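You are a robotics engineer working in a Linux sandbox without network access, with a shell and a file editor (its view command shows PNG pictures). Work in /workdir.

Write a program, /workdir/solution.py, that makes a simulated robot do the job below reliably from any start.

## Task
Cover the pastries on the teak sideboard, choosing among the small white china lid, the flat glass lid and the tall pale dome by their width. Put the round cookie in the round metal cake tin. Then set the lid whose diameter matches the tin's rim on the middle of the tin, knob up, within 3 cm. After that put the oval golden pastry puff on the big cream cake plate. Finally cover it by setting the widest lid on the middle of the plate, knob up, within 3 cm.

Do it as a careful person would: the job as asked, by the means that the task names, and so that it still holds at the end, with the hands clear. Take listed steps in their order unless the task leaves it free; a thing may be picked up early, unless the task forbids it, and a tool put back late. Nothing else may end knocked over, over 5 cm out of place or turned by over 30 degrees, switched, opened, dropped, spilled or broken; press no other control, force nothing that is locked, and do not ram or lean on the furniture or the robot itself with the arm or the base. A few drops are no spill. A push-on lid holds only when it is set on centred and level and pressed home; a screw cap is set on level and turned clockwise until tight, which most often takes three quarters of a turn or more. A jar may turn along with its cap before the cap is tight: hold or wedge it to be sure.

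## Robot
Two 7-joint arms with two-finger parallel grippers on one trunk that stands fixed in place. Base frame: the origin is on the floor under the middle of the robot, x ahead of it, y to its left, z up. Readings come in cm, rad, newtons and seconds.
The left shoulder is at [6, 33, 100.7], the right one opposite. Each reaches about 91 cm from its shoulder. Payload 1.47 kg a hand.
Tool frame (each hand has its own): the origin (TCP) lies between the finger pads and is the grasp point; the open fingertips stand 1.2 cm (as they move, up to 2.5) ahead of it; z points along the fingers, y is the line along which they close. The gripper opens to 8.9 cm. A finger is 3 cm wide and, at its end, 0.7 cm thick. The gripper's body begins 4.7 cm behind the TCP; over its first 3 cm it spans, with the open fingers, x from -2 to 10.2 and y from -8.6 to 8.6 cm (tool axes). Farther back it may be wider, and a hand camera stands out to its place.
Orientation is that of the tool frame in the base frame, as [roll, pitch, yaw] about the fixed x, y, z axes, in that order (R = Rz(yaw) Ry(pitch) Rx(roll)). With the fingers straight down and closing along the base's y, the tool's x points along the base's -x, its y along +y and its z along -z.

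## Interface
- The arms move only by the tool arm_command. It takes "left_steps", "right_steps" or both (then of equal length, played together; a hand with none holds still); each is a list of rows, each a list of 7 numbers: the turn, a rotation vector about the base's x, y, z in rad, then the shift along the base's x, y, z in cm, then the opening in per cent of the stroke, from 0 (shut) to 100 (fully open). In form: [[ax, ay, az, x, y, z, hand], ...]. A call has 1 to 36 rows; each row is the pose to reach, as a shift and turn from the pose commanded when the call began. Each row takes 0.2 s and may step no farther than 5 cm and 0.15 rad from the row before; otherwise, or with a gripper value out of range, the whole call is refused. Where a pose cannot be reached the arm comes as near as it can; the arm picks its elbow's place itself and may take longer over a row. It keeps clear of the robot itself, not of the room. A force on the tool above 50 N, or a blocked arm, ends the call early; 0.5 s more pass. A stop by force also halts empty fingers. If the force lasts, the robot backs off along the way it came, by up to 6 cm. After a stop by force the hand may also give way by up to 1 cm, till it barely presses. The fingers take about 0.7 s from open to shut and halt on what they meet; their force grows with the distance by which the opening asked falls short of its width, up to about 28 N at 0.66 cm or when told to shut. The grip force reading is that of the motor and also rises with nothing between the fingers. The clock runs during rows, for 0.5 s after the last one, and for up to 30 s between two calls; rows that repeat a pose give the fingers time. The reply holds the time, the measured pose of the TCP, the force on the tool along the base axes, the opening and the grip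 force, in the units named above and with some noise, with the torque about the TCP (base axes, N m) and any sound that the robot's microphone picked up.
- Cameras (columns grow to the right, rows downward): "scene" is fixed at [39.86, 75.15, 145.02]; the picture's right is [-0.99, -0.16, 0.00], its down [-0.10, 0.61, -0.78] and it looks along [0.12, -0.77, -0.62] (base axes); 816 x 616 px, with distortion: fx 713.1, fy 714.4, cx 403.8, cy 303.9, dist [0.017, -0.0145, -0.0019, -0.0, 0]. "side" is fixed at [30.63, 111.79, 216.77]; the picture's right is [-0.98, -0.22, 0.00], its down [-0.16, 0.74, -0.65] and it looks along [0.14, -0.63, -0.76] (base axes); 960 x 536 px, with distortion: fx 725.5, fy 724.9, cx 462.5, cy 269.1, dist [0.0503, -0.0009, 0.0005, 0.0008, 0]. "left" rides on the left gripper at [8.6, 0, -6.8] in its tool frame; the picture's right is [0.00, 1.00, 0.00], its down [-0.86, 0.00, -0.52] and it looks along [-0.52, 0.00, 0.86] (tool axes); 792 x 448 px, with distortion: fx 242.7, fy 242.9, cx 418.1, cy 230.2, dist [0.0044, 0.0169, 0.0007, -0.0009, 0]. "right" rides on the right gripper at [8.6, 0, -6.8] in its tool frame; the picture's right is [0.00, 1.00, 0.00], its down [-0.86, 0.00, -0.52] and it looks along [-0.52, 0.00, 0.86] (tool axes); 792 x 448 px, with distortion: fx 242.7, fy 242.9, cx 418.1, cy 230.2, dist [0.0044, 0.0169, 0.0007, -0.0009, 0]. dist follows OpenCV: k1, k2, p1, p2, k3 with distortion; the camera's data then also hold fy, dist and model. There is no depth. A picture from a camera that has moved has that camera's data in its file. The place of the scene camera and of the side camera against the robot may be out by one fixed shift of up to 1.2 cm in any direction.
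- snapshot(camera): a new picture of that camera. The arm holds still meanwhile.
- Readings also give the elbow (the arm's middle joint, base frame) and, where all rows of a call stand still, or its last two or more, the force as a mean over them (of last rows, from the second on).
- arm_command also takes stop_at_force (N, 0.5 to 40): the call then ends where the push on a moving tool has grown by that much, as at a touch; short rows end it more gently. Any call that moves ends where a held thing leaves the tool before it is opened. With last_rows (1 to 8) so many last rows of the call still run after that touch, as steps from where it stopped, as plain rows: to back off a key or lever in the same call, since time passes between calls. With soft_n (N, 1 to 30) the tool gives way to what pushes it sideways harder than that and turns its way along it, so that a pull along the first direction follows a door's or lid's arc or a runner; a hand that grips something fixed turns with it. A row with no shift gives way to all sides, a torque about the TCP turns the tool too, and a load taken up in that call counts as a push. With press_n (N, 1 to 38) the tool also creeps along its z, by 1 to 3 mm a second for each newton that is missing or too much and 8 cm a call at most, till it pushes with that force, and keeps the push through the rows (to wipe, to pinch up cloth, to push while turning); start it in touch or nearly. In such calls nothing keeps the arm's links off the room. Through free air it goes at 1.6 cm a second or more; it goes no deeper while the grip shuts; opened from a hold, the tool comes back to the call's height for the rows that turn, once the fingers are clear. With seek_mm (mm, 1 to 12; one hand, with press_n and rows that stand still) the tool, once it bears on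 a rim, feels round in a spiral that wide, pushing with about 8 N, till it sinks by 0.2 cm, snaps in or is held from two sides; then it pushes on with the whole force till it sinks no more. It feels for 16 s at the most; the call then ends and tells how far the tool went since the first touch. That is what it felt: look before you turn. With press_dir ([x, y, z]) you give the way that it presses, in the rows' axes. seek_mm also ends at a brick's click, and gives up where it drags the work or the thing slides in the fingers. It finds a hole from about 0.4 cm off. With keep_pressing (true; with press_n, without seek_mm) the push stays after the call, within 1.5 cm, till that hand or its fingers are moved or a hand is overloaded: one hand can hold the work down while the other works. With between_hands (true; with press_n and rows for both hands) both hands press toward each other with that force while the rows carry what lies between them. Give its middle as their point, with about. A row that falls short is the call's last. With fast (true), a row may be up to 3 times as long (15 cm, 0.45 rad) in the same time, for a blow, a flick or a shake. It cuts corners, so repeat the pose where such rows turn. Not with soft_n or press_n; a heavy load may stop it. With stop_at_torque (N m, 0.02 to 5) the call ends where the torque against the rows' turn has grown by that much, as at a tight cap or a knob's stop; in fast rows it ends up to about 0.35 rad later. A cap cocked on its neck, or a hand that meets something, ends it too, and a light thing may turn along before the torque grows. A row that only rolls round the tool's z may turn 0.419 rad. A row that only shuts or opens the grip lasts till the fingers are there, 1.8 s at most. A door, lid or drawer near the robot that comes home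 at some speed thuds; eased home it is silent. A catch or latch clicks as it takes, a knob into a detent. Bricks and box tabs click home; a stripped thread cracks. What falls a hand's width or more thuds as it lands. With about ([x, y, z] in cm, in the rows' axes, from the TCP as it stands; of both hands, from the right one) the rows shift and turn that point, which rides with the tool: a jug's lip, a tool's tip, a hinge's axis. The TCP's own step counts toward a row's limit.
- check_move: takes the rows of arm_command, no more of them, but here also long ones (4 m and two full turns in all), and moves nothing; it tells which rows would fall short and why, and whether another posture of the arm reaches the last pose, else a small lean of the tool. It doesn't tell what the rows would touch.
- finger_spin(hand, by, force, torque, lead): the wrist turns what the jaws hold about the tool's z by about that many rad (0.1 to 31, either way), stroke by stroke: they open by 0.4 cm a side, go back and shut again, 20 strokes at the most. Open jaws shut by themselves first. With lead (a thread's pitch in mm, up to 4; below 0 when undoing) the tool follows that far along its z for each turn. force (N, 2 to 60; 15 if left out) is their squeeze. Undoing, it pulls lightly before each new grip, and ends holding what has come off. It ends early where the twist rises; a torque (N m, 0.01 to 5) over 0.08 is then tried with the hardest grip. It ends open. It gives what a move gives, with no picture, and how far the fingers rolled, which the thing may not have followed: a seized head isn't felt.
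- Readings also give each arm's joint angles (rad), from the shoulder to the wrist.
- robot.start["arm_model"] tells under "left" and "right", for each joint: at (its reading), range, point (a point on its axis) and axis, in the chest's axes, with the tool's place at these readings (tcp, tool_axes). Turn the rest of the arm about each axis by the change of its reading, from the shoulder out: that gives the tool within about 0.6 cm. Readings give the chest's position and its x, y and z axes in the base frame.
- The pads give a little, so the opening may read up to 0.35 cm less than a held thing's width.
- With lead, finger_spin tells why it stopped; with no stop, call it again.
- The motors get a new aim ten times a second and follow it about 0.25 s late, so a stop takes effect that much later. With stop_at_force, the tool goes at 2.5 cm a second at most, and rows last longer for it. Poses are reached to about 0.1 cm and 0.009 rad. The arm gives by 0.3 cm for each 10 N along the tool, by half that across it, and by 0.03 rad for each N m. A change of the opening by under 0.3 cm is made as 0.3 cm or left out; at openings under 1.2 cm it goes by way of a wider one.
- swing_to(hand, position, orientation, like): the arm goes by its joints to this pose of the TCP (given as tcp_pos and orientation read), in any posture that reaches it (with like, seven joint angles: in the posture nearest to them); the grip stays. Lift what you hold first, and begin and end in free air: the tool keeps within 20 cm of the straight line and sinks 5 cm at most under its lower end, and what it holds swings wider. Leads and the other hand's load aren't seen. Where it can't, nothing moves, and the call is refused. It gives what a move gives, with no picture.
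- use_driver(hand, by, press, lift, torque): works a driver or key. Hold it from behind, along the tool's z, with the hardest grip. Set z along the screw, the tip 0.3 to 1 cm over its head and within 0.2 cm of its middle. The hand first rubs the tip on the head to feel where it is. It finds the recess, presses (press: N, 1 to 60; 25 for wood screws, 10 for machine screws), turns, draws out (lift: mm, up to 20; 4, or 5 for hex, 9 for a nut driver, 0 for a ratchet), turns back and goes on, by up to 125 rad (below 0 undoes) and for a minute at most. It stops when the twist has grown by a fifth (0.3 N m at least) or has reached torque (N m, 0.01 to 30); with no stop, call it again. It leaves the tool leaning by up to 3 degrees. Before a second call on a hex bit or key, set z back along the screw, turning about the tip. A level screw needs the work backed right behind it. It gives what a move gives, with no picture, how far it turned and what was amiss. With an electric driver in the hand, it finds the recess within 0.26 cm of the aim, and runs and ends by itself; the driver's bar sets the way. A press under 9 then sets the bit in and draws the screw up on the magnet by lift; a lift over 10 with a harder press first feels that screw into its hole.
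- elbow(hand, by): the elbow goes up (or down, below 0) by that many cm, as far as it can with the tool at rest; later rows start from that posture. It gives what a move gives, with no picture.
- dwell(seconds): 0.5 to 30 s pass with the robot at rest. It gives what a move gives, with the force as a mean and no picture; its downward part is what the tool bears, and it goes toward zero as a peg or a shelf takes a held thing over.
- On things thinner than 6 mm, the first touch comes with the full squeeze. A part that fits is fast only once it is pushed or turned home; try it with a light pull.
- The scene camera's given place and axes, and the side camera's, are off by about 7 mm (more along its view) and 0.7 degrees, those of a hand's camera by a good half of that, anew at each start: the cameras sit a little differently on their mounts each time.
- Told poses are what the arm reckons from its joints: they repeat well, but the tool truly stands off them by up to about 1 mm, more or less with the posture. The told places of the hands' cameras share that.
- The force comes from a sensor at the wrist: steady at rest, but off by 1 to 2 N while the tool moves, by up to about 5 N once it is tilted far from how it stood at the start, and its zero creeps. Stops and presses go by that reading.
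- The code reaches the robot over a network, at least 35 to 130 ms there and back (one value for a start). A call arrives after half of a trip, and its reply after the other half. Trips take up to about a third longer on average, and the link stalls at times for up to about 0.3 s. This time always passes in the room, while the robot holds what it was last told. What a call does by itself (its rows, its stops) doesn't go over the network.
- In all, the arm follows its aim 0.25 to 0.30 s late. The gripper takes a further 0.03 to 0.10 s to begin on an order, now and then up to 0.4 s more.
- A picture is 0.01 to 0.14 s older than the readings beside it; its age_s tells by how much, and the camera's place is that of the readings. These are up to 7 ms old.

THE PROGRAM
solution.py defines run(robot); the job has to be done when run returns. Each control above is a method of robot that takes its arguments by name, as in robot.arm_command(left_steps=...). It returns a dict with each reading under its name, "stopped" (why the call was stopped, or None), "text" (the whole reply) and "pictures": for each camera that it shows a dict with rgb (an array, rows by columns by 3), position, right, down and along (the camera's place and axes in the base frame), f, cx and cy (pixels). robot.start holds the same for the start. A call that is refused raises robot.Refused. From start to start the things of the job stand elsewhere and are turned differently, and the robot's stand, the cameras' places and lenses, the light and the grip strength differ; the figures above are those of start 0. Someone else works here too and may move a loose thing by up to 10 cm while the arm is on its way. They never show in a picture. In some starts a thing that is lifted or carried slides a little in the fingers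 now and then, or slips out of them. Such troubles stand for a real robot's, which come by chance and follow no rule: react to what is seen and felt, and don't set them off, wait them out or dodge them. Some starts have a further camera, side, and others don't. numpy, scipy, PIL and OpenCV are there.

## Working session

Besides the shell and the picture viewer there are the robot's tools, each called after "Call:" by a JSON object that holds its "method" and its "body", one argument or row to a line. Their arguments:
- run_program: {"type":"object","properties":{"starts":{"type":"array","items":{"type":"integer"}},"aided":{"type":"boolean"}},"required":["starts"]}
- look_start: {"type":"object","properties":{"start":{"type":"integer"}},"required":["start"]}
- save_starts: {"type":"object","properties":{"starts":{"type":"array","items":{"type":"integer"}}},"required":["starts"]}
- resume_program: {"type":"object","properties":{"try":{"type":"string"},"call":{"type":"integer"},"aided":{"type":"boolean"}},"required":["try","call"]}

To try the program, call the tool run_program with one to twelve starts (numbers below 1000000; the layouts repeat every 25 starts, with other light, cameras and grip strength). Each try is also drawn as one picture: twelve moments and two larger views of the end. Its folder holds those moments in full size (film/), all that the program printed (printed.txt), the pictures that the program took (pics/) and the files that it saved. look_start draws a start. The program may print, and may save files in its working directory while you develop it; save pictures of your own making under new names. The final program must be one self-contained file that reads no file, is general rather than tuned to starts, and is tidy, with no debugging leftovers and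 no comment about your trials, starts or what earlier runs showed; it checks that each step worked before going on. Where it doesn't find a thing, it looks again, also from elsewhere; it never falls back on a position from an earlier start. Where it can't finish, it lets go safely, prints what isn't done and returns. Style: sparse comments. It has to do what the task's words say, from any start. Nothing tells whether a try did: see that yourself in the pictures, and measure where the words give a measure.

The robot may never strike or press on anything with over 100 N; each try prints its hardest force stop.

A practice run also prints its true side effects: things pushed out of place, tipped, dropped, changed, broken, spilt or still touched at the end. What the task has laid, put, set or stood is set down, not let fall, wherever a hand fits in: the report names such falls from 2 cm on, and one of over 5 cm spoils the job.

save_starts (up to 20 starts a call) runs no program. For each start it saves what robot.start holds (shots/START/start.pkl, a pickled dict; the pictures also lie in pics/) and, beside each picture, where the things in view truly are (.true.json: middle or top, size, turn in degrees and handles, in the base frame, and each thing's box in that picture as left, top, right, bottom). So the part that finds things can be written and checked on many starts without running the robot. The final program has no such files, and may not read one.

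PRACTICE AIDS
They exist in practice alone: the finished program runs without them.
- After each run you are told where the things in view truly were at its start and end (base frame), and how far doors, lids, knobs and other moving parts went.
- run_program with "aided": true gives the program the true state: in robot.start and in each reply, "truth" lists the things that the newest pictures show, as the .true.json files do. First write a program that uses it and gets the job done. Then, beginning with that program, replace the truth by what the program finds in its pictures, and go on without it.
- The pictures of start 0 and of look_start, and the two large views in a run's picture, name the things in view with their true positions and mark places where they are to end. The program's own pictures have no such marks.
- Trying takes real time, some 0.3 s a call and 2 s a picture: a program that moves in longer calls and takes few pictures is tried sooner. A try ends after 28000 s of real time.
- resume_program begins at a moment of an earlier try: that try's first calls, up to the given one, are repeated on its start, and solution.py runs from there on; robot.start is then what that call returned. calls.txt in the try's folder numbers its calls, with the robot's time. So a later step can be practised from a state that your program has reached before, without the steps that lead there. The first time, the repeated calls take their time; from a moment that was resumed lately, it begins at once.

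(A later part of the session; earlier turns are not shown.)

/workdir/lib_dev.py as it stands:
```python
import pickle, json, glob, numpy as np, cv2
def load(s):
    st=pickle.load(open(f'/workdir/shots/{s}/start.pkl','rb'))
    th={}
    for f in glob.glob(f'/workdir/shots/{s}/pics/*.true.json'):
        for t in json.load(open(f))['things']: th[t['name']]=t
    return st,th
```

View /workdir/v/m_left_0.jpg

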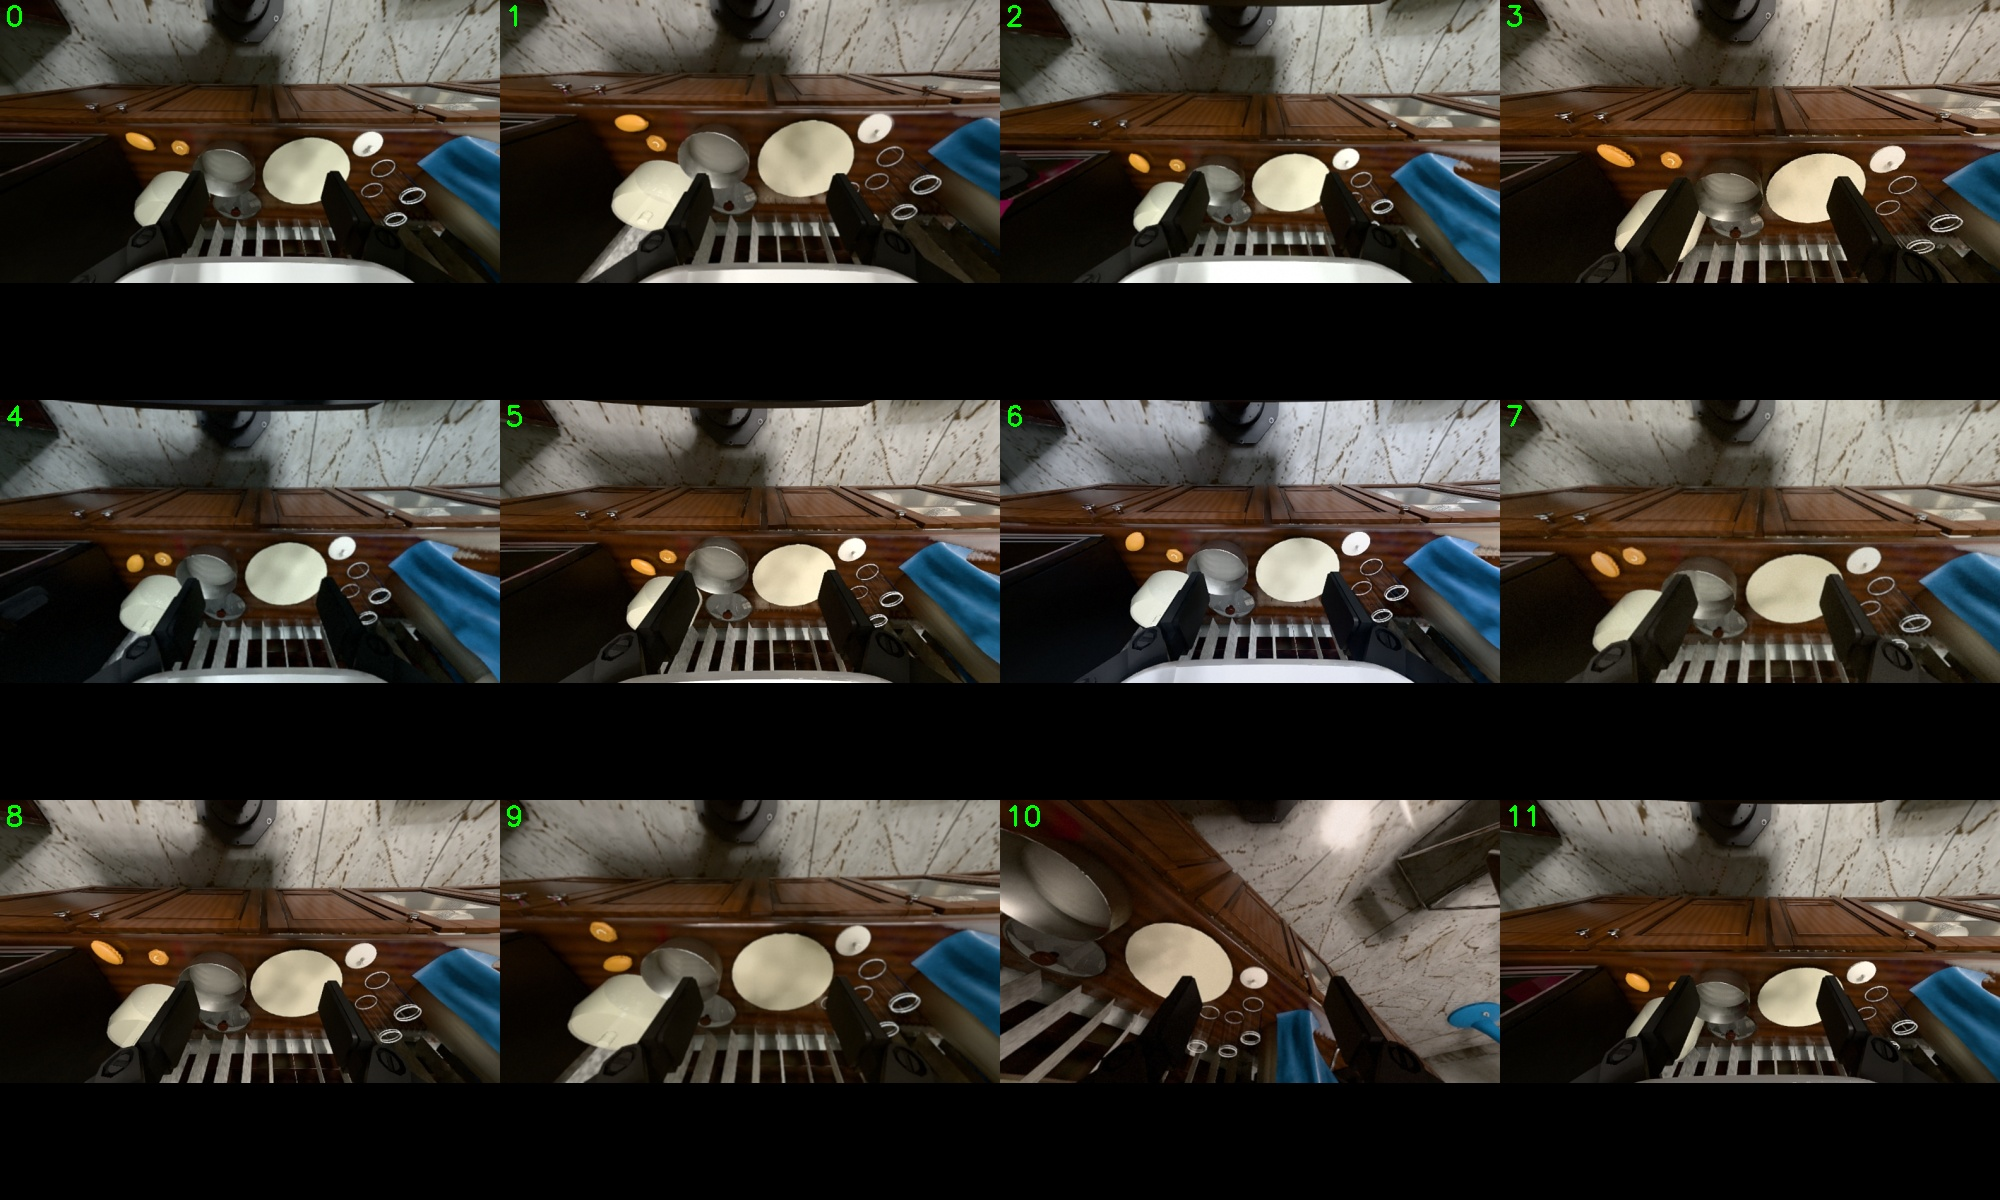

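```bash
cd /workdir; python3 -c "
from lib_dev import *
from scipy.spatial.transform import Rotation as Ro
import os
np.set_printoptions(precision=3,suppress=True)
S=sorted(int(s) for s in os.listdir('shots'))
for s in S:
    st,th=load(s)
    o=[]
    for h in ['left','right']:
        R=Ro.from_euler('xyz',st[h+'_orientation']).as_matrix(); p=st['pictures'][h]
        o+=[R.T@(p['position']-st[h+'_tcp_pos']),R.T@p['along'],R.T@p['right']]
    print(s,*o,p['cx'],p['cy'],p['dist'])
for s in S:
    for f in glob.glob(f'shots/{s}/pics/*.true.json'):
        for t in json.load(open(f))['things']:
            if t['name'] not in ('cake dome','cake plate','cashew cookie','curry puff','glass pot lid','round cake tin','china mug lid','big black oven door'): print(s,t)
"
```

```text
0 [ 8.63   0.034 -6.74 ] [-0.515  0.002  0.857] [ 0.001  1.    -0.002] [ 8.66  -0.082 -6.85 ] [-0.515  0.001  0.857] [ 0.001  1.    -0.001] 418.1 230.2 [ 0.004  0.017  0.001 -0.001  0.   ]
1 [ 8.63   0.032 -6.71 ] [-0.519  0.     0.855] [-0.002  1.    -0.001] [ 8.59  -0.059 -6.87 ] [-0.518 -0.001  0.855] [-0.002  1.    -0.   ] 418.1 230.2 [ 0.004  0.017  0.001 -0.001  0.   ]
2 [ 8.66   0.004 -6.73 ] [-0.518 -0.     0.855] [-0.001  1.     0.   ] [ 8.59   0.022 -6.91 ] [-0.519  0.     0.855] [-0.  1. -0.] 418.1 230.2 [ 0.004  0.017  0.001 -0.001  0.   ]
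3 [ 8.7   -0.031 -6.7  ] [-0.519 -0.     0.855] [-0.001  1.     0.   ] [ 8.62   0.101 -6.88 ] [-0.518  0.001  0.855] [-0.     1.    -0.001] 418.1 230.2 [ 0.004  0.017  0.001 -0.001  0.   ]
4 [ 8.667  0.014 -6.727] [-0.518 -0.     0.856] [-0.  1.  0.] [ 8.546 -0.046 -6.867] [-0.518  0.001  0.855] [-0.     1.    -0.001] 418.1 230.2 [ 0.004  0.017  0.001 -0.001  0.   ]
5 [ 8.65  0.03 -6.74] [-0.517 -0.001  0.856] [0.001 1.    0.002] [ 8.61  -0.048 -6.88 ] [-0.517  0.     0.856] [0.001 1.    0.   ] 418.1 230.2 [ 0.004  0.017  0.001 -0.001  0.   ]
6 [ 8.68   0.028 -6.72 ] [-0.516  0.     0.857] [-0.001  1.    -0.001] [ 8.57   0.081 -6.88 ] [-0.516  0.     0.857] [-0.002  1.    -0.001] 418.1 230.2 [ 0.004  0.017  0.001 -0.001  0.   ]
7 [ 8.69  -0.002 -6.73 ] [-0.518 -0.001  0.855] [0.    1.    0.002] [ 8.646  0.049 -6.847] [-0.518 -0.001  0.855] [0.002 1.    0.002] 418.1 230.2 [ 0.004  0.017  0.001 -0.001  0.   ]
8 [ 8.66  -0.014 -6.69 ] [-0.516 -0.001  0.856] [-0.002  1.    -0.   ] [ 8.69   0.065 -6.89 ] [-0.516  0.001  0.856] [-0.     1.    -0.001] 418.1 230.2 [ 0.004  0.017  0.001 -0.001  0.   ]
9 [ 8.63  -0.002 -6.76 ] [-0.517  0.001  0.856] [ 0.001  1.    -0.001] [ 8.69  -0.055 -6.85 ] [-0.516  0.002  0.856] [ 0.001  1.    -0.001] 418.1 230.2 [ 0.004  0.017  0.001 -0.001  0.   ]
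10 [ 8.68   0.029 -6.73 ] [-0.516 -0.002  0.857] [-0.     1.     0.002] [ 8.62   0.029 -6.84 ] [-0.516 -0.001  0.856] [0.    1.    0.001] 418.1 230.2 [ 0.004  0.017  0.001 -0.001  0.   ]
11 [ 8.63  -0.011 -6.74 ] [-0.518 -0.001  0.855] [-0.     1.     0.001] [ 8.69  -0.053 -6.88 ] [-0.518  0.     0.856] [-0.  1. -0.] 418.1 230.2 [ 0.004  0.017  0.001 -0.001  0.   ]
12 [ 8.624  0.037 -6.723] [-0.517  0.     0.856] [0.001 1.    0.001] [ 8.664 -0.053 -6.893] [-0.517  0.001  0.856] [ 0.003  1.    -0.   ] 418.1 230.2 [ 0.004  0.017  0.001 -0.001  0.   ]
13 [ 8.63   0.018 -6.73 ] [-0.517  0.     0.856] [-0.  1. -0.] [ 8.767 -0.032 -6.768] [-0.516 -0.     0.857] [0.001 1.    0.001] 418.1 230.2 [ 0.004  0.017  0.001 -0.001  0.   ]
14 [ 8.67  0.04 -6.69] [-0.519 -0.001  0.855] [0.001 1.    0.001] [ 8.62  -0.077 -6.88 ] [-0.519  0.001  0.855] [0.002 1.    0.   ] 418.1 230.2 [ 0.004  0.017  0.001 -0.001  0.   ]
15 [ 8.7   -0.021 -6.75 ] [-0.518 -0.001  0.855] [-0.001  1.     0.001] [ 8.789  0.044 -6.787] [-0.519 -0.     0.855] [0.    1.    0.001] 418.1 230.2 [ 0.004  0.017  0.001 -0.001  0.   ]
16 [ 8.653  0.024 -6.713] [-0.519  0.001  0.855] [-0.001  1.    -0.001] [ 8.65  0.05 -6.86] [-0.518  0.001  0.855] [-0.001  1.    -0.001] 418.1 230.2 [ 0.004  0.017  0.001 -0.001  0.   ]
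17 [ 8.64  -0.012 -6.71 ] [-0.517 -0.001  0.856] [-0.     1.     0.001] [ 8.7   -0.087 -6.85 ] [-0.518  0.     0.855] [-0.  1. -0.] 418.1 230.2 [ 0.004  0.017  0.001 -0.001  0.   ]
18 [ 8.66 -0.01 -6.74] [-0.519  0.     0.855] [-0.  1. -0.] [ 8.66   0.068 -6.84 ] [-0.519  0.001  0.855] [-0.     1.    -0.001] 418.1 230.2 [ 0.004  0.017  0.001 -0.001  0.   ]
19 [ 8.637  0.006 -6.707] [-0.517 -0.002  0.856] [-0.002  1.     0.001] [ 8.584  0.037 -6.863] [-0.517 -0.001  0.856] [-0.002  1.     0.   ] 418.1 230.2 [ 0.004  0.017  0.001 -0.001  0.   ]
20 [ 8.673  0.008 -6.713] [-0.518  0.     0.856] [ 0.  1. -0.] [ 8.58   0.037 -6.85 ] [-0.517  0.001  0.856] [ 0.001  1.    -0.   ] 418.1 230.2 [ 0.004  0.017  0.001 -0.001  0.   ]
21 [ 8.66  -0.002 -6.71 ] [-0.517  0.     0.856] [-0.  1. -0.] [ 8.74   0.026 -6.83 ] [-0.518 -0.001  0.856] [-0.001  1.     0.001] 418.1 230.2 [ 0.004  0.017  0.001 -0.001  0.   ]
22 [ 8.67  -0.034 -6.73 ] [-0.517  0.001  0.856] [ 0.001  1.    -0.001] [ 8.54   0.095 -6.64 ] [-0.517  0.001  0.856] [ 0.001  1.    -0.   ] 418.1 230.2 [ 0.004  0.017  0.001 -0.001  0.   ]
23 [ 8.674  0.015 -6.743] [-0.517 -0.001  0.856] [-0.003  1.    -0.   ] [ 8.6   -0.059 -6.86 ] [-0.517  0.001  0.856] [-0.002  1.    -0.002] 418.1 230.2 [ 0.004  0.017  0.001 -0.001  0.   ]
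24 [ 8.66   0.031 -6.73 ] [-0.517  0.     0.856] [0.001 1.    0.   ] [ 8.58   0.002 -6.86 ] [-0.517 -0.001  0.856] [-0.     1.     0.001] 418.1 230.2 [ 0.004  0.017  0.001 -0.001  0.   ]
35 [ 8.64 -0.   -6.74] [-0.516  0.001  0.857] [ 0.001  1.    -0.   ] [ 8.64  -0.037 -6.83 ] [-0.517 -0.     0.856] [0.001 1.    0.001] 418.1 230.2 [ 0.004  0.017  0.001 -0.001  0.   ]
44 [ 8.64  -0.019 -6.73 ] [-0.518 -0.     0.856] [-0.002  1.    -0.001] [ 8.8   -0.068 -6.79 ] [-0.517  0.     0.856] [-0.  1. -0.] 418.1 230.2 [ 0.004  0.017  0.001 -0.001  0.   ]
60 [ 8.704 -0.002 -6.733] [-0.518 -0.001  0.856] [-0.  1.  0.] [ 8.58   0.086 -6.86 ] [-0.516 -0.001  0.856] [-0.001  1.     0.001] 418.1 230.2 [ 0.004  0.017  0.001 -0.001  0.   ]
1 {'name': 'pink towel', 'centre': [51.4, -66.0, 117.3], 'corners': [[72.2, -98.2, 113.3], [72.3, -34.1, 117.5], [41.4, -29.7, 112.4], [42.4, -102.5, 114.6]], 'top_z': 120.1, 'own_corners': [[41.0, -33.9, 103.6], [42.1, -100.9, 104.9], [72.2, -98.2, 113.3], [72.1, -34.3, 113.0]], 'lies_open': 0.69, 'box': [360, -7, 498, 142]}
1 {'name': 'pink towel', 'centre': [51.4, -66.0, 117.3], 'corners': [[72.2, -98.2, 113.3], [72.3, -34.1, 117.5], [41.4, -29.7, 112.4], [42.4, -102.5, 114.6]], 'top_z': 120.1, 'own_corners': [[41.0, -33.9, 103.6], [42.1, -100.9, 104.9], [72.2, -98.2, 113.3], [72.1, -34.3, 113.0]], 'lies_open': 0.69, 'box': [179, -11, 421, 71]}
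1 {'name': 'pink towel', 'centre': [51.4, -66.0, 117.3], 'corners': [[72.2, -98.2, 113.3], [72.3, -34.1, 117.5], [41.4, -29.7, 112.4], [42.4, -102.5, 114.6]], 'top_z': 120.1, 'own_corners': [[41.0, -33.9, 103.6], [42.1, -100.9, 104.9], [72.2, -98.2, 113.3], [72.1, -34.3, 113.0]], 'lies_open': 0.69, 'box': [-482, 171, 267, 739]}
1 {'name': 'pink towel', 'centre': [51.4, -66.0, 117.3], 'corners': [[72.2, -98.2, 113.3], [72.3, -34.1, 117.5], [41.4, -29.7, 112.4], [42.4, -102.5, 114.6]], 'top_z': 120.1, 'own_corners': [[41.0, -33.9, 103.6], [42.1, -100.9, 104.9], [72.2, -98.2, 113.3], [72.1, -34.3, 113.0]], 'lies_open': 0.69, 'box': [-482, 242, 26, 739]}
4 {'name': 'pink towel', 'centre': [56.4, -61.0, 117.3], 'corners': [[77.2, -93.2, 113.3], [77.3, -29.1, 117.5], [46.7, -24.7, 112.4], [47.4, -97.5, 114.6]], 'top_z': 120.1, 'own_corners': [[46.1, -29.1, 103.6], [47.1, -95.9, 104.9], [77.2, -93.2, 113.3], [77.1, -29.3, 113.0]], 'lies_open': 0.68, 'box': [507, -1, 789, 70]}
4 {'name': 'pink towel', 'centre': [56.4, -61.0, 117.3], 'corners': [[77.2, -93.2, 113.3], [77.3, -29.1, 117.5], [46.7, -24.7, 112.4], [47.4, -97.5, 114.6]], 'top_z': 120.1, 'own_corners': [[46.1, -29.1, 103.6], [47.1, -95.9, 104.9], [77.2, -93.2, 113.3], [77.1, -29.3, 113.0]], 'lies_open': 0.68, 'box': [251, -11, 447, 114]}
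4 {'name': 'pink towel', 'centre': [56.4, -61.0, 117.3], 'corners': [[77.2, -93.2, 113.3], [77.3, -29.1, 117.5], [46.7, -24.7, 112.4], [47.4, -97.5, 114.6]], 'top_z': 120.1, 'own_corners': [[46.1, -29.1, 103.6], [47.1, -95.9, 104.9], [77.2, -93.2, 113.3], [77.1, -29.3, 113.0]], 'lies_open': 0.68, 'box': [-482, 171, 260, 739]}
4 {'name': 'pink towel', 'centre': [56.4, -61.0, 117.3], 'corners': [[77.2, -93.2, 113.3], [77.3, -29.1, 117.5], [46.7, -24.7, 112.4], [47.4, -97.5, 114.6]], 'top_z': 120.1, 'own_corners': [[46.1, -29.1, 103.6], [47.1, -95.9, 104.9], [77.2, -93.2, 113.3], [77.1, -29.3, 113.0]], 'lies_open': 0.68, 'box': [-482, 285, 64, 739]}
7 {'name': 'pink towel', 'centre': [56.4, -61.0, 117.3], 'corners': [[77.2, -93.2, 113.3], [77.3, -29.1, 117.5], [46.4, -24.7, 112.4], [47.4, -97.5, 114.6]], 'top_z': 120.1, 'own_corners': [[46.1, -29.0, 103.6], [47.1, -95.9, 104.9], [77.2, -93.2, 113.3], [77.1, -29.3, 113.0]], 'lies_open': 0.69, 'box': [400, -7, 562, 138]}
7 {'name': 'pink towel', 'centre': [56.4, -61.0, 117.3], 'corners': [[77.2, -93.2, 113.3], [77.3, -29.1, 117.5], [46.4, -24.7, 112.4], [47.4, -97.5, 114.6]], 'top_z': 120.1, 'own_corners': [[46.1, -29.0, 103.6], [47.1, -95.9, 104.9], [77.2, -93.2, 113.3], [77.1, -29.3, 113.0]], 'lies_open': 0.69, 'box': [170, -11, 438, 82]}
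7 {'name': 'pink towel', 'centre': [56.4, -61.0, 117.3], 'corners': [[77.2, -93.2, 113.3], [77.3, -29.1, 117.5], [46.4, -24.7, 112.4], [47.4, -97.5, 114.6]], 'top_z': 120.1, 'own_corners': [[46.1, -29.0, 103.6], [47.1, -95.9, 104.9], [77.2, -93.2, 113.3], [77.1, -29.3, 113.0]], 'lies_open': 0.69, 'box': [-482, 263, 323, 739]}
7 {'name': 'pink towel', 'centre': [56.4, -61.0, 117.3], 'corners': [[77.2, -93.2, 113.3], [77.3, -29.1, 117.5], [46.4, -24.7, 112.4], [47.4, -97.5, 114.6]], 'top_z': 120.1, 'own_corners': [[46.1, -29.0, 103.6], [47.1, -95.9, 104.9], [77.2, -93.2, 113.3], [77.1, -29.3, 113.0]], 'lies_open': 0.69}
9 {'name': 'drinking glass', 'centre': [56.0, 45.0, 88.8], 'size': [6.5, 6.5, 11.5], 'yaw': -90.0, 'tilt': 180, 'foot_top_z': [83.0, 94.5]}
9 {'name': 'pink towel', 'centre': [51.4, -66.0, 117.3], 'corners': [[72.2, -98.2, 113.3], [72.3, -34.1, 117.5], [41.4, -29.7, 112.4], [42.4, -102.5, 114.6]], 'top_z': 120.1, 'own_corners': [[41.0, -33.9, 103.6], [42.1, -100.9, 104.9], [72.2, -98.2, 113.3], [72.1, -34.3, 113.0]], 'lies_open': 0.69, 'box': [400, 83, 504, 192]}
9 {'name': 'drinking glass', 'centre': [56.0, 45.0, 88.8], 'size': [6.5, 6.5, 11.5], 'yaw': -90.0, 'tilt': 180, 'foot_top_z': [83.0, 94.5], 'box': [285, 495, 333, 587]}
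9 {'name': 'pink towel', 'centre': [51.4, -66.0, 117.3], 'corners': [[72.2, -98.2, 113.3], [72.3, -34.1, 117.5], [41.4, -29.7, 112.4], [42.4, -102.5, 114.6]], 'top_z': 120.1, 'own_corners': [[41.0, -33.9, 103.6], [42.1, -100.9, 104.9], [72.2, -98.2, 113.3], [72.1, -34.3, 113.0]], 'lies_open': 0.69, 'box': [252, -11, 444, 141]}
9 {'name': 'drinking glass', 'centre': [56.0, 45.0, 88.8], 'size': [6.5, 6.5, 11.5], 'yaw': -90.0, 'tilt': 180, 'foot_top_z': [83.0, 94.5], 'box': [831, 244, 1171, 365]}
9 {'name': 'pink towel', 'centre': [51.4, -66.0, 117.3], 'corners': [[72.2, -98.2, 113.3], [72.3, -34.1, 117.5], [41.4, -29.7, 112.4], [42.4, -102.5, 114.6]], 'top_z': 120.1, 'own_corners': [[41.0, -33.9, 103.6], [42.1, -100.9, 104.9], [72.2, -98.2, 113.3], [72.1, -34.3, 113.0]], 'lies_open': 0.69, 'box': [-482, 189, 322, 739]}
9 {'name': 'drinking glass', 'centre': [56.0, 45.0, 88.8], 'size': [6.5, 6.5, 11.5], 'yaw': -90.0, 'tilt': 180, 'foot_top_z': [83.0, 94.5], 'box': [568, 252, 667, 338]}
9 {'name': 'pink towel', 'centre': [51.4, -66.0, 117.3], 'corners': [[72.2, -98.2, 113.3], [72.3, -34.1, 117.5], [41.4, -29.7, 112.4], [42.4, -102.5, 114.6]], 'top_z': 120.1, 'own_corners': [[41.0, -33.9, 103.6], [42.1, -100.9, 104.9], [72.2, -98.2, 113.3], [72.1, -34.3, 113.0]], 'lies_open': 0.69}
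10 {'name': 'drinking glass', 'centre': [82.0, -4.2, 88.8], 'size': [6.5, 6.5, 11.5], 'yaw': -135.0, 'tilt': 180, 'foot_top_z': [83.0, 94.5], 'box': [314, 404, 353, 456]}
10 {'name': 'drinking glass', 'centre': [82.0, -4.2, 88.8], 'size': [6.5, 6.5, 11.5], 'yaw': -135.0, 'tilt': 180, 'foot_top_z': [83.0, 94.5]}
10 {'name': 'drinking glass', 'centre': [82.0, -4.2, 88.8], 'size': [6.5, 6.5, 11.5], 'yaw': -135.0, 'tilt': 180, 'foot_top_z': [83.0, 94.5]}
10 {'name': 'drinking glass', 'centre': [82.0, -4.2, 88.8], 'size': [6.5, 6.5, 11.5], 'yaw': -135.0, 'tilt': 180, 'foot_top_z': [83.0, 94.5], 'box': [380, 313, 417, 388]}
11 {'name': 'pink towel', 'centre': [61.4, -56.0, 117.3], 'corners': [[82.2, -88.2, 113.3], [82.3, -24.1, 117.5], [51.4, -19.6, 112.5], [52.4, -92.5, 114.6]], 'top_z': 120.1, 'own_corners': [[50.9, -23.8, 103.7], [52.1, -90.9, 104.9], [82.2, -88.2, 113.3], [82.1, -24.3, 113.0]], 'lies_open': 0.69, 'box': [399, -8, 605, 103]}
11 {'name': 'pink towel', 'centre': [61.4, -56.0, 117.3], 'corners': [[82.2, -88.2, 113.3], [82.3, -24.1, 117.5], [51.4, -19.6, 112.5], [52.4, -92.5, 114.6]], 'top_z': 120.1, 'own_corners': [[50.9, -23.8, 103.7], [52.1, -90.9, 104.9], [82.2, -88.2, 113.3], [82.1, -24.3, 113.0]], 'lies_open': 0.69, 'box': [156, -12, 432, 76]}
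11 {'name': 'pink towel', 'centre': [61.4, -56.0, 117.3], 'corners': [[82.2, -88.2, 113.3], [82.3, -24.1, 117.5], [51.4, -19.6, 112.5], [52.4, -92.5, 114.6]], 'top_z': 120.1, 'own_corners': [[50.9, -23.8, 103.7], [52.1, -90.9, 104.9], [82.2, -88.2, 113.3], [82.1, -24.3, 113.0]], 'lies_open': 0.69, 'box': [-482, 344, 381, 739]}
11 {'name': 'pink towel', 'centre': [61.4, -56.0, 117.3], 'corners': [[82.2, -88.2, 113.3], [82.3, -24.1, 117.5], [51.4, -19.6, 112.5], [52.4, -92.5, 114.6]], 'top_z': 120.1, 'own_corners': [[50.9, -23.8, 103.7], [52.1, -90.9, 104.9], [82.2, -88.2, 113.3], [82.1, -24.3, 113.0]], 'lies_open': 0.69, 'box': [-482, 385, -70, 739]}
13 {'name': 'drinking glass', 'centre': [56.0, 45.0, 88.8], 'size': [6.5, 6.5, 11.5], 'yaw': -90.0, 'tilt': 180, 'foot_top_z': [83.0, 94.5], 'box': [367, 384, 398, 451]}
13 {'name': 'drinking glass', 'centre': [56.0, 45.0, 88.8], 'size': [6.5, 6.5, 11.5], 'yaw': -90.0, 'tilt': 180, 'foot_top_z': [83.0, 94.5], 'box': [206, 555, 295, 617]}
13 {'name': 'drinking glass', 'centre': [56.0, 45.0, 88.8], 'size': [6.5, 6.5, 11.5], 'yaw': -90.0, 'tilt': 180, 'foot_top_z': [83.0, 94.5], 'box': [753, 254, 1009, 362]}
13 {'name': 'drinking glass', 'centre': [56.0, 45.0, 88.8], 'size': [6.5, 6.5, 11.5], 'yaw': -90.0, 'tilt': 180, 'foot_top_z': [83.0, 94.5], 'box': [591, 242, 698, 326]}
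14 {'name': 'pink towel', 'centre': [56.4, -61.0, 117.3], 'corners': [[77.2, -93.2, 113.3], [77.3, -29.1, 117.5], [46.5, -24.7, 112.4], [47.4, -97.5, 114.6]], 'top_z': 120.1, 'own_corners': [[46.0, -28.9, 103.6], [47.1, -95.9, 104.9], [77.2, -93.2, 113.3], [77.1, -29.3, 113.0]], 'lies_open': 0.69, 'box': [372, -7, 507, 128]}
14 {'name': 'pink towel', 'centre': [56.4, -61.0, 117.3], 'corners': [[77.2, -93.2, 113.3], [77.3, -29.1, 117.5], [46.5, -24.7, 112.4], [47.4, -97.5, 114.6]], 'top_z': 120.1, 'own_corners': [[46.0, -28.9, 103.6], [47.1, -95.9, 104.9], [77.2, -93.2, 113.3], [77.1, -29.3, 113.0]], 'lies_open': 0.69, 'box': [481, -11, 632, 47]}
14 {'name': 'pink towel', 'centre': [56.4, -61.0, 117.3], 'corners': [[77.2, -93.2, 113.3], [77.3, -29.1, 117.5], [46.5, -24.7, 112.4], [47.4, -97.5, 114.6]], 'top_z': 120.1, 'own_corners': [[46.0, -28.9, 103.6], [47.1, -95.9, 104.9], [77.2, -93.2, 113.3], [77.1, -29.3, 113.0]], 'lies_open': 0.69, 'box': [-482, 192, 266, 739]}
14 {'name': 'pink towel', 'centre': [56.4, -61.0, 117.3], 'corners': [[77.2, -93.2, 113.3], [77.3, -29.1, 117.5], [46.5, -24.7, 112.4], [47.4, -97.5, 114.6]], 'top_z': 120.1, 'own_corners': [[46.0, -28.9, 103.6], [47.1, -95.9, 104.9], [77.2, -93.2, 113.3], [77.1, -29.3, 113.0]], 'lies_open': 0.69, 'box': [-482, 331, -66, 739]}
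15 {'name': 'drinking glass', 'centre': [66.0, 50.0, 88.8], 'size': [6.5, 6.5, 11.5], 'yaw': -90.0, 'tilt': 180, 'foot_top_z': [83.0, 94.5], 'box': [416, 384, 436, 431]}
15 {'name': 'drinking glass', 'centre': [66.0, 50.0, 88.8], 'size': [6.5, 6.5, 11.5], 'yaw': -90.0, 'tilt': 180, 'foot_top_z': [83.0, 94.5], 'box': [251, 580, 326, 617]}
15 {'name': 'drinking glass', 'centre': [66.0, 50.0, 88.8], 'size': [6.5, 6.5, 11.5], 'yaw': -90.0, 'tilt': 180, 'foot_top_z': [83.0, 94.5], 'box': [701, 275, 817, 349]}
15 {'name': 'drinking glass', 'centre': [66.0, 50.0, 88.8], 'size': [6.5, 6.5, 11.5], 'yaw': -90.0, 'tilt': 180, 'foot_top_z': [83.0, 94.5], 'box': [576, 275, 678, 367]}
20 {'name': 'drinking glass', 'centre': [56.0, 45.0, 88.8], 'size': [6.5, 6.5, 11.5], 'yaw': -90.0, 'tilt': 180, 'foot_top_z': [83.0, 94.5], 'box': [394, 415, 429, 473]}
20 {'name': 'drinking glass', 'centre': [56.0, 45.0, 88.8], 'size': [6.5, 6.5, 11.5], 'yaw': -90.0, 'tilt': 180, 'foot_top_z': [83.0, 94.5]}
20 {'name': 'drinking glass', 'centre': [56.0, 45.0, 88.8], 'size': [6.5, 6.5, 11.5], 'yaw': -90.0, 'tilt': 180, 'foot_top_z': [83.0, 94.5], 'box': [818, 222, 1168, 345]}
20 {'name': 'drinking glass', 'centre': [56.0, 45.0, 88.8], 'size': [6.5, 6.5, 11.5], 'yaw': -90.0, 'tilt': 180, 'foot_top_z': [83.0, 94.5], 'box': [570, 237, 657, 310]}
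21 {'name': 'pink towel', 'centre': [51.4, -66.0, 117.3], 'corners': [[72.2, -98.2, 113.3], [72.3, -34.1, 117.5], [41.4, -29.7, 112.4], [42.4, -102.5, 114.6]], 'top_z': 120.1, 'own_corners': [[41.0, -33.9, 103.6], [42.1, -100.9, 104.9], [72.2, -98.2, 113.3], [72.1, -34.3, 113.0]], 'lies_open': 0.69, 'box': [371, -7, 509, 143]}
21 {'name': 'pink towel', 'centre': [51.4, -66.0, 117.3], 'corners': [[72.2, -98.2, 113.3], [72.3, -34.1, 117.5], [41.4, -29.7, 112.4], [42.4, -102.5, 114.6]], 'top_z': 120.1, 'own_corners': [[41.0, -33.9, 103.6], [42.1, -100.9, 104.9], [72.2, -98.2, 113.3], [72.1, -34.3, 113.0]], 'lies_open': 0.69, 'box': [314, -11, 581, 60]}
21 {'name': 'pink towel', 'centre': [51.4, -66.0, 117.3], 'corners': [[72.2, -98.2, 113.3], [72.3, -34.1, 117.5], [41.4, -29.7, 112.4], [42.4, -102.5, 114.6]], 'top_z': 120.1, 'own_corners': [[41.0, -33.9, 103.6], [42.1, -100.9, 104.9], [72.2, -98.2, 113.3], [72.1, -34.3, 113.0]], 'lies_open': 0.69, 'box': [-482, 222, 280, 739]}
21 {'name': 'pink towel', 'centre': [51.4, -66.0, 117.3], 'corners': [[72.2, -98.2, 113.3], [72.3, -34.1, 117.5], [41.4, -29.7, 112.4], [42.4, -102.5, 114.6]], 'top_z': 120.1, 'own_corners': [[41.0, -33.9, 103.6], [42.1, -100.9, 104.9], [72.2, -98.2, 113.3], [72.1, -34.3, 113.0]], 'lies_open': 0.69, 'box': [-482, 250, -32, 739]}
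23 {'name': 'pink towel', 'centre': [56.4, -56.0, 117.3], 'corners': [[77.2, -88.2, 113.3], [77.3, -24.1, 117.5], [46.3, -19.7, 112.5], [47.4, -92.5, 114.6]], 'top_z': 120.1, 'own_corners': [[46.1, -24.0, 103.6], [47.1, -90.9, 104.9], [77.2, -88.2, 113.3], [77.1, -24.3, 113.0]], 'lies_open': 0.68, 'box': [420, -8, 670, 57]}
23 {'name': 'pink towel', 'centre': [56.4, -56.0, 117.3], 'corners': [[77.2, -88.2, 113.3], [77.3, -24.1, 117.5], [46.3, -19.7, 112.5], [47.4, -92.5, 114.6]], 'top_z': 120.1, 'own_corners': [[46.1, -24.0, 103.6], [47.1, -90.9, 104.9], [77.2, -88.2, 113.3], [77.1, -24.3, 113.0]], 'lies_open': 0.68, 'box': [156, -11, 394, 114]}
23 {'name': 'pink towel', 'centre': [56.4, -56.0, 117.3], 'corners': [[77.2, -88.2, 113.3], [77.3, -24.1, 117.5], [46.3, -19.7, 112.5], [47.4, -92.5, 114.6]], 'top_z': 120.1, 'own_corners': [[46.1, -24.0, 103.6], [47.1, -90.9, 104.9], [77.2, -88.2, 113.3], [77.1, -24.3, 113.0]], 'lies_open': 0.68, 'box': [-482, 275, 380, 739]}
23 {'name': 'pink towel', 'centre': [56.4, -56.0, 117.3], 'corners': [[77.2, -88.2, 113.3], [77.3, -24.1, 117.5], [46.3, -19.7, 112.5], [47.4, -92.5, 114.6]], 'top_z': 120.1, 'own_corners': [[46.1, -24.0, 103.6], [47.1, -90.9, 104.9], [77.2, -88.2, 113.3], [77.1, -24.3, 113.0]], 'lies_open': 0.68, 'box': [-482, 326, 28, 739]}
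24 {'name': 'drinking glass', 'centre': [61.0, 50.0, 88.8], 'size': [6.5, 6.5, 11.5], 'yaw': -90.0, 'tilt': 180, 'foot_top_z': [83.0, 94.5]}
24 {'name': 'drinking glass', 'centre': [75.0, 42.0, 88.8], 'size': [6.5, 6.5, 11.5], 'yaw': -90.0, 'tilt': 180, 'foot_top_z': [83.0, 94.5], 'box': [429, 104, 463, 170]}
24 {'name': 'drinking glass', 'centre': [61.0, 50.0, 88.8], 'size': [6.5, 6.5, 11.5], 'yaw': -90.0, 'tilt': 180, 'foot_top_z': [83.0, 94.5], 'box': [440, 580, 492, 617]}
24 {'name': 'drinking glass', 'centre': [75.0, 42.0, 88.8], 'size': [6.5, 6.5, 11.5], 'yaw': -90.0, 'tilt': 180, 'foot_top_z': [83.0, 94.5], 'box': [315, 542, 370, 617]}
24 {'name': 'drinking glass', 'centre': [61.0, 50.0, 88.8], 'size': [6.5, 6.5, 11.5], 'yaw': -90.0, 'tilt': 180, 'foot_top_z': [83.0, 94.5], 'box': [723, 259, 903, 340]}
24 {'name': 'drinking glass', 'centre': [75.0, 42.0, 88.8], 'size': [6.5, 6.5, 11.5], 'yaw': -90.0, 'tilt': 180, 'foot_top_z': [83.0, 94.5], 'box': [644, 310, 747, 387]}
24 {'name': 'drinking glass', 'centre': [61.0, 50.0, 88.8], 'size': [6.5, 6.5, 11.5], 'yaw': -90.0, 'tilt': 180, 'foot_top_z': [83.0, 94.5], 'box': [592, 254, 710, 348]}
24 {'name': 'drinking glass', 'centre': [75.0, 42.0, 88.8], 'size': [6.5, 6.5, 11.5], 'yaw': -90.0, 'tilt': 180, 'foot_top_z': [83.0, 94.5]}
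35 {'name': 'back blind slat', 'centre': [55.8, -67.2, 145.5], 'moves': 'turns', 'axis': [0.0, 0.0, 1.0], 'pivot': [55.8, -67.2, 0.0], 'now': 0.0, 'shut_open': [-2.0, 70.0], 'box': [284, -8, 331, 236]}
35 {'name': 'back blind slat', 'centre': [50.4, -72.6, 145.5], 'moves': 'turns', 'axis': [0.0, 0.0, 1.0], 'pivot': [50.4, -72.6, 0.0], 'now': 0.0, 'shut_open': [-2.0, 70.0], 'box': [291, -8, 331, 216]}
35 {'name': 'back blind slat', 'centre': [61.2, -61.8, 145.5], 'moves': 'turns', 'axis': [0.0, 0.0, 1.0], 'pivot': [61.2, -61.8, 0.0], 'now': 0.0, 'shut_open': [-2.0, 70.0], 'box': [277, -8, 329, 256]}
35 {'name': 'back blind slat', 'centre': [45.0, -78.0, 145.5], 'moves': 'turns', 'axis': [0.0, 0.0, 1.0], 'pivot': [45.0, -78.0, 0.0], 'now': 0.0, 'shut_open': [-2.0, 70.0], 'box': [297, -8, 333, 198]}
35 {'name': 'back blind slat', 'centre': [66.6, -56.4, 145.5], 'moves': 'turns', 'axis': [0.0, 0.0, 1.0], 'pivot': [66.6, -56.4, 0.0], 'now': 0.0, 'shut_open': [-2.0, 70.0], 'box': [269, -8, 327, 277]}
35 {'name': 'back blind slat', 'centre': [39.6, -83.4, 145.5], 'moves': 'turns', 'axis': [0.0, 0.0, 1.0], 'pivot': [39.6, -83.4, 0.0], 'now': 0.0, 'shut_open': [-2.0, 70.0], 'box': [302, -8, 335, 181]}
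35 {'name': 'back blind slat', 'centre': [72.1, -51.0, 145.5], 'moves': 'turns', 'axis': [0.0, 0.0, 1.0], 'pivot': [72.1, -51.0, 0.0], 'now': 0.0, 'shut_open': [-2.0, 70.0], 'box': [260, -8, 325, 300]}
35 {'name': 'back blind slat', 'centre': [55.8, -67.2, 145.5], 'moves': 'turns', 'axis': [0.0, 0.0, 1.0], 'pivot': [55.8, -67.2, 0.0], 'now': 0.0, 'shut_open': [-2.0, 70.0], 'box': [146, -12, 237, 218]}
35 {'name': 'back blind slat', 'centre': [50.4, -72.6, 145.5], 'moves': 'turns', 'axis': [0.0, 0.0, 1.0], 'pivot': [50.4, -72.6, 0.0], 'now': 0.0, 'shut_open': [-2.0, 70.0], 'box': [181, -12, 249, 191]}
35 {'name': 'back blind slat', 'centre': [61.2, -61.8, 145.5], 'moves': 'turns', 'axis': [0.0, 0.0, 1.0], 'pivot': [61.2, -61.8, 0.0], 'now': 0.0, 'shut_open': [-2.0, 70.0], 'box': [105, -12, 217, 247]}
35 {'name': 'back blind slat', 'centre': [45.0, -78.0, 145.5], 'moves': 'turns', 'axis': [0.0, 0.0, 1.0], 'pivot': [45.0, -78.0, 0.0], 'now': 0.0, 'shut_open': [-2.0, 70.0], 'box': [211, -11, 267, 168]}
35 {'name': 'back blind slat', 'centre': [66.6, -56.4, 145.5], 'moves': 'turns', 'axis': [0.0, 0.0, 1.0], 'pivot': [66.6, -56.4, 0.0], 'now': 0.0, 'shut_open': [-2.0, 70.0], 'box': [53, -12, 197, 277]}
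35 {'name': 'back blind slat', 'centre': [39.6, -83.4, 145.5], 'moves': 'turns', 'axis': [0.0, 0.0, 1.0], 'pivot': [39.6, -83.4, 0.0], 'now': 0.0, 'shut_open': [-2.0, 70.0], 'box': [236, -11, 276, 146]}
35 {'name': 'back blind slat', 'centre': [72.1, -51.0, 145.5], 'moves': 'turns', 'axis': [0.0, 0.0, 1.0], 'pivot': [72.1, -51.0, 0.0], 'now': 0.0, 'shut_open': [-2.0, 70.0], 'box': [-13, -12, 174, 311]}
35 {'name': 'back blind slat', 'centre': [55.8, -67.2, 145.5], 'moves': 'turns', 'axis': [0.0, 0.0, 1.0], 'pivot': [55.8, -67.2, 0.0], 'now': 0.0, 'shut_open': [-2.0, 70.0], 'box': [302, 238, 328, 281]}
35 {'name': 'back blind slat', 'centre': [50.4, -72.6, 145.5], 'moves': 'turns', 'axis': [0.0, 0.0, 1.0], 'pivot': [50.4, -72.6, 0.0], 'now': 0.0, 'shut_open': [-2.0, 70.0], 'box': [-330, 206, 285, 692]}
35 {'name': 'back blind slat', 'centre': [61.2, -61.8, 145.5], 'moves': 'turns', 'axis': [0.0, 0.0, 1.0], 'pivot': [61.2, -61.8, 0.0], 'now': 0.0, 'shut_open': [-2.0, 70.0], 'box': [283, 254, 368, 450]}
35 {'name': 'back blind slat', 'centre': [45.0, -78.0, 145.5], 'moves': 'turns', 'axis': [0.0, 0.0, 1.0], 'pivot': [45.0, -78.0, 0.0], 'now': 0.0, 'shut_open': [-2.0, 70.0], 'box': [-405, 142, 247, 569]}
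35 {'name': 'back blind slat', 'centre': [66.6, -56.4, 145.5], 'moves': 'turns', 'axis': [0.0, 0.0, 1.0], 'pivot': [66.6, -56.4, 0.0], 'now': 0.0, 'shut_open': [-2.0, 70.0], 'box': [347, 275, 397, 447]}
35 {'name': 'back blind slat', 'centre': [39.6, -83.4, 145.5], 'moves': 'turns', 'axis': [0.0, 0.0, 1.0], 'pivot': [39.6, -83.4, 0.0], 'now': 0.0, 'shut_open': [-2.0, 70.0], 'box': [-336, 158, 181, 334]}
35 {'name': 'back blind slat', 'centre': [72.1, -51.0, 145.5], 'moves': 'turns', 'axis': [0.0, 0.0, 1.0], 'pivot': [72.1, -51.0, 0.0], 'now': 0.0, 'shut_open': [-2.0, 70.0], 'box': [393, 295, 429, 446]}
35 {'name': 'back blind slat', 'centre': [55.8, -67.2, 145.5], 'moves': 'turns', 'axis': [0.0, 0.0, 1.0], 'pivot': [55.8, -67.2, 0.0], 'now': 0.0, 'shut_open': [-2.0, 70.0], 'box': [-396, 274, 96, 546]}
35 {'name': 'back blind slat', 'centre': [50.4, -72.6, 145.5], 'moves': 'turns', 'axis': [0.0, 0.0, 1.0], 'pivot': [50.4, -72.6, 0.0], 'now': 0.0, 'shut_open': [-2.0, 70.0], 'box': [-355, 259, 25, 423]}
35 {'name': 'back blind slat', 'centre': [61.2, -61.8, 145.5], 'moves': 'turns', 'axis': [0.0, 0.0, 1.0], 'pivot': [61.2, -61.8, 0.0], 'now': 0.0, 'shut_open': [-2.0, 70.0], 'box': [-477, 284, 148, 729]}
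35 {'name': 'back blind slat', 'centre': [45.0, -78.0, 145.5], 'moves': 'turns', 'axis': [0.0, 0.0, 1.0], 'pivot': [45.0, -78.0, 0.0], 'now': 0.0, 'shut_open': [-2.0, 70.0], 'box': [-335, 217, -59, 324]}
35 {'name': 'back blind slat', 'centre': [66.6, -56.4, 145.5], 'moves': 'turns', 'axis': [0.0, 0.0, 1.0], 'pivot': [66.6, -56.4, 0.0], 'now': 0.0, 'shut_open': [-2.0, 70.0], 'box': [-264, 302, 190, 672]}
35 {'name': 'back blind slat', 'centre': [39.6, -83.4, 145.5], 'moves': 'turns', 'axis': [0.0, 0.0, 1.0], 'pivot': [39.6, -83.4, 0.0], 'now': 0.0, 'shut_open': [-2.0, 70.0], 'box': [-328, 205, -150, 246]}
35 {'name': 'back blind slat', 'centre': [72.1, -51.0, 145.5], 'moves': 'turns', 'axis': [0.0, 0.0, 1.0], 'pivot': [72.1, -51.0, 0.0], 'now': 0.0, 'shut_open': [-2.0, 70.0], 'box': [38, 319, 227, 530]}
60 {'name': 'back blind slat', 'centre': [55.8, -67.2, 145.5], 'moves': 'turns', 'axis': [0.0, 0.0, 1.0], 'pivot': [55.8, -67.2, 0.0], 'now': 0.0, 'shut_open': [-2.0, 70.0], 'box': [303, -8, 340, 236]}
60 {'name': 'back blind slat', 'centre': [61.2, -61.8, 145.5], 'moves': 'turns', 'axis': [0.0, 0.0, 1.0], 'pivot': [61.2, -61.8, 0.0], 'now': 0.0, 'shut_open': [-2.0, 70.0], 'box': [290, -8, 333, 253]}
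60 {'name': 'back blind slat', 'centre': [50.4, -72.6, 145.5], 'moves': 'turns', 'axis': [0.0, 0.0, 1.0], 'pivot': [50.4, -72.6, 0.0], 'now': 0.0, 'shut_open': [-2.0, 70.0], 'box': [313, -8, 345, 221]}
60 {'name': 'back blind slat', 'centre': [66.6, -56.4, 145.5], 'moves': 'turns', 'axis': [0.0, 0.0, 1.0], 'pivot': [66.6, -56.4, 0.0], 'now': 0.0, 'shut_open': [-2.0, 70.0], 'box': [277, -8, 326, 270]}
60 {'name': 'back blind slat', 'centre': [45.0, -78.0, 145.5], 'moves': 'turns', 'axis': [0.0, 0.0, 1.0], 'pivot': [45.0, -78.0, 0.0], 'now': 0.0, 'shut_open': [-2.0, 70.0], 'box': [323, -8, 352, 207]}
60 {'name': 'back blind slat', 'centre': [55.8, -67.2, 145.5], 'moves': 'turns', 'axis': [0.0, 0.0, 1.0], 'pivot': [55.8, -67.2, 0.0], 'now': 0.0, 'shut_open': [-2.0, 70.0], 'box': [198, -11, 266, 195]}
60 {'name': 'back blind slat', 'centre': [61.2, -61.8, 145.5], 'moves': 'turns', 'axis': [0.0, 0.0, 1.0], 'pivot': [61.2, -61.8, 0.0], 'now': 0.0, 'shut_open': [-2.0, 70.0], 'box': [154, -11, 237, 219]}
60 {'name': 'back blind slat', 'centre': [50.4, -72.6, 145.5], 'moves': 'turns', 'axis': [0.0, 0.0, 1.0], 'pivot': [50.4, -72.6, 0.0], 'now': 0.0, 'shut_open': [-2.0, 70.0], 'box': [239, -11, 290, 171]}
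60 {'name': 'back blind slat', 'centre': [66.6, -56.4, 145.5], 'moves': 'turns', 'axis': [0.0, 0.0, 1.0], 'pivot': [66.6, -56.4, 0.0], 'now': 0.0, 'shut_open': [-2.0, 70.0], 'box': [100, -12, 206, 243]}
60 {'name': 'back blind slat', 'centre': [45.0, -78.0, 145.5], 'moves': 'turns', 'axis': [0.0, 0.0, 1.0], 'pivot': [45.0, -78.0, 0.0], 'now': 0.0, 'shut_open': [-2.0, 70.0], 'box': [274, -11, 316, 142]}
60 {'name': 'back blind slat', 'centre': [55.8, -67.2, 145.5], 'moves': 'turns', 'axis': [0.0, 0.0, 1.0], 'pivot': [55.8, -67.2, 0.0], 'now': 0.0, 'shut_open': [-2.0, 70.0], 'box': [234, 243, 316, 367]}
60 {'name': 'back blind slat', 'centre': [61.2, -61.8, 145.5], 'moves': 'turns', 'axis': [0.0, 0.0, 1.0], 'pivot': [61.2, -61.8, 0.0], 'now': 0.0, 'shut_open': [-2.0, 70.0], 'box': [284, 259, 363, 427]}
60 {'name': 'back blind slat', 'centre': [50.4, -72.6, 145.5], 'moves': 'turns', 'axis': [0.0, 0.0, 1.0], 'pivot': [50.4, -72.6, 0.0], 'now': 0.0, 'shut_open': [-2.0, 70.0], 'box': [-482, 207, 269, 739]}
60 {'name': 'back blind slat', 'centre': [66.6, -56.4, 145.5], 'moves': 'turns', 'axis': [0.0, 0.0, 1.0], 'pivot': [66.6, -56.4, 0.0], 'now': 0.0, 'shut_open': [-2.0, 70.0], 'box': [348, 283, 395, 424]}
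60 {'name': 'back blind slat', 'centre': [45.0, -78.0, 145.5], 'moves': 'turns', 'axis': [0.0, 0.0, 1.0], 'pivot': [45.0, -78.0, 0.0], 'now': 0.0, 'shut_open': [-2.0, 70.0], 'box': [-379, 134, 225, 501]}
60 {'name': 'back blind slat', 'centre': [55.8, -67.2, 145.5], 'moves': 'turns', 'axis': [0.0, 0.0, 1.0], 'pivot': [55.8, -67.2, 0.0], 'now': 0.0, 'shut_open': [-2.0, 70.0], 'box': [-393, 273, 92, 540]}
60 {'name': 'back blind slat', 'centre': [61.2, -61.8, 145.5], 'moves': 'turns', 'axis': [0.0, 0.0, 1.0], 'pivot': [61.2, -61.8, 0.0], 'now': 0.0, 'shut_open': [-2.0, 70.0], 'box': [-471, 282, 144, 717]}
60 {'name': 'back blind slat', 'centre': [50.4, -72.6, 145.5], 'moves': 'turns', 'axis': [0.0, 0.0, 1.0], 'pivot': [50.4, -72.6, 0.0], 'now': 0.0, 'shut_open': [-2.0, 70.0], 'box': [-346, 257, 22, 388]}
60 {'name': 'back blind slat', 'centre': [66.6, -56.4, 145.5], 'moves': 'turns', 'axis': [0.0, 0.0, 1.0], 'pivot': [66.6, -56.4, 0.0], 'now': 0.0, 'shut_open': [-2.0, 70.0], 'box': [-286, 300, 186, 679]}
60 {'name': 'back blind slat', 'centre': [45.0, -78.0, 145.5], 'moves': 'turns', 'axis': [0.0, 0.0, 1.0], 'pivot': [45.0, -78.0, 0.0], 'now': 0.0, 'shut_open': [-2.0, 70.0], 'box': [-334, 217, -64, 322]}
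```

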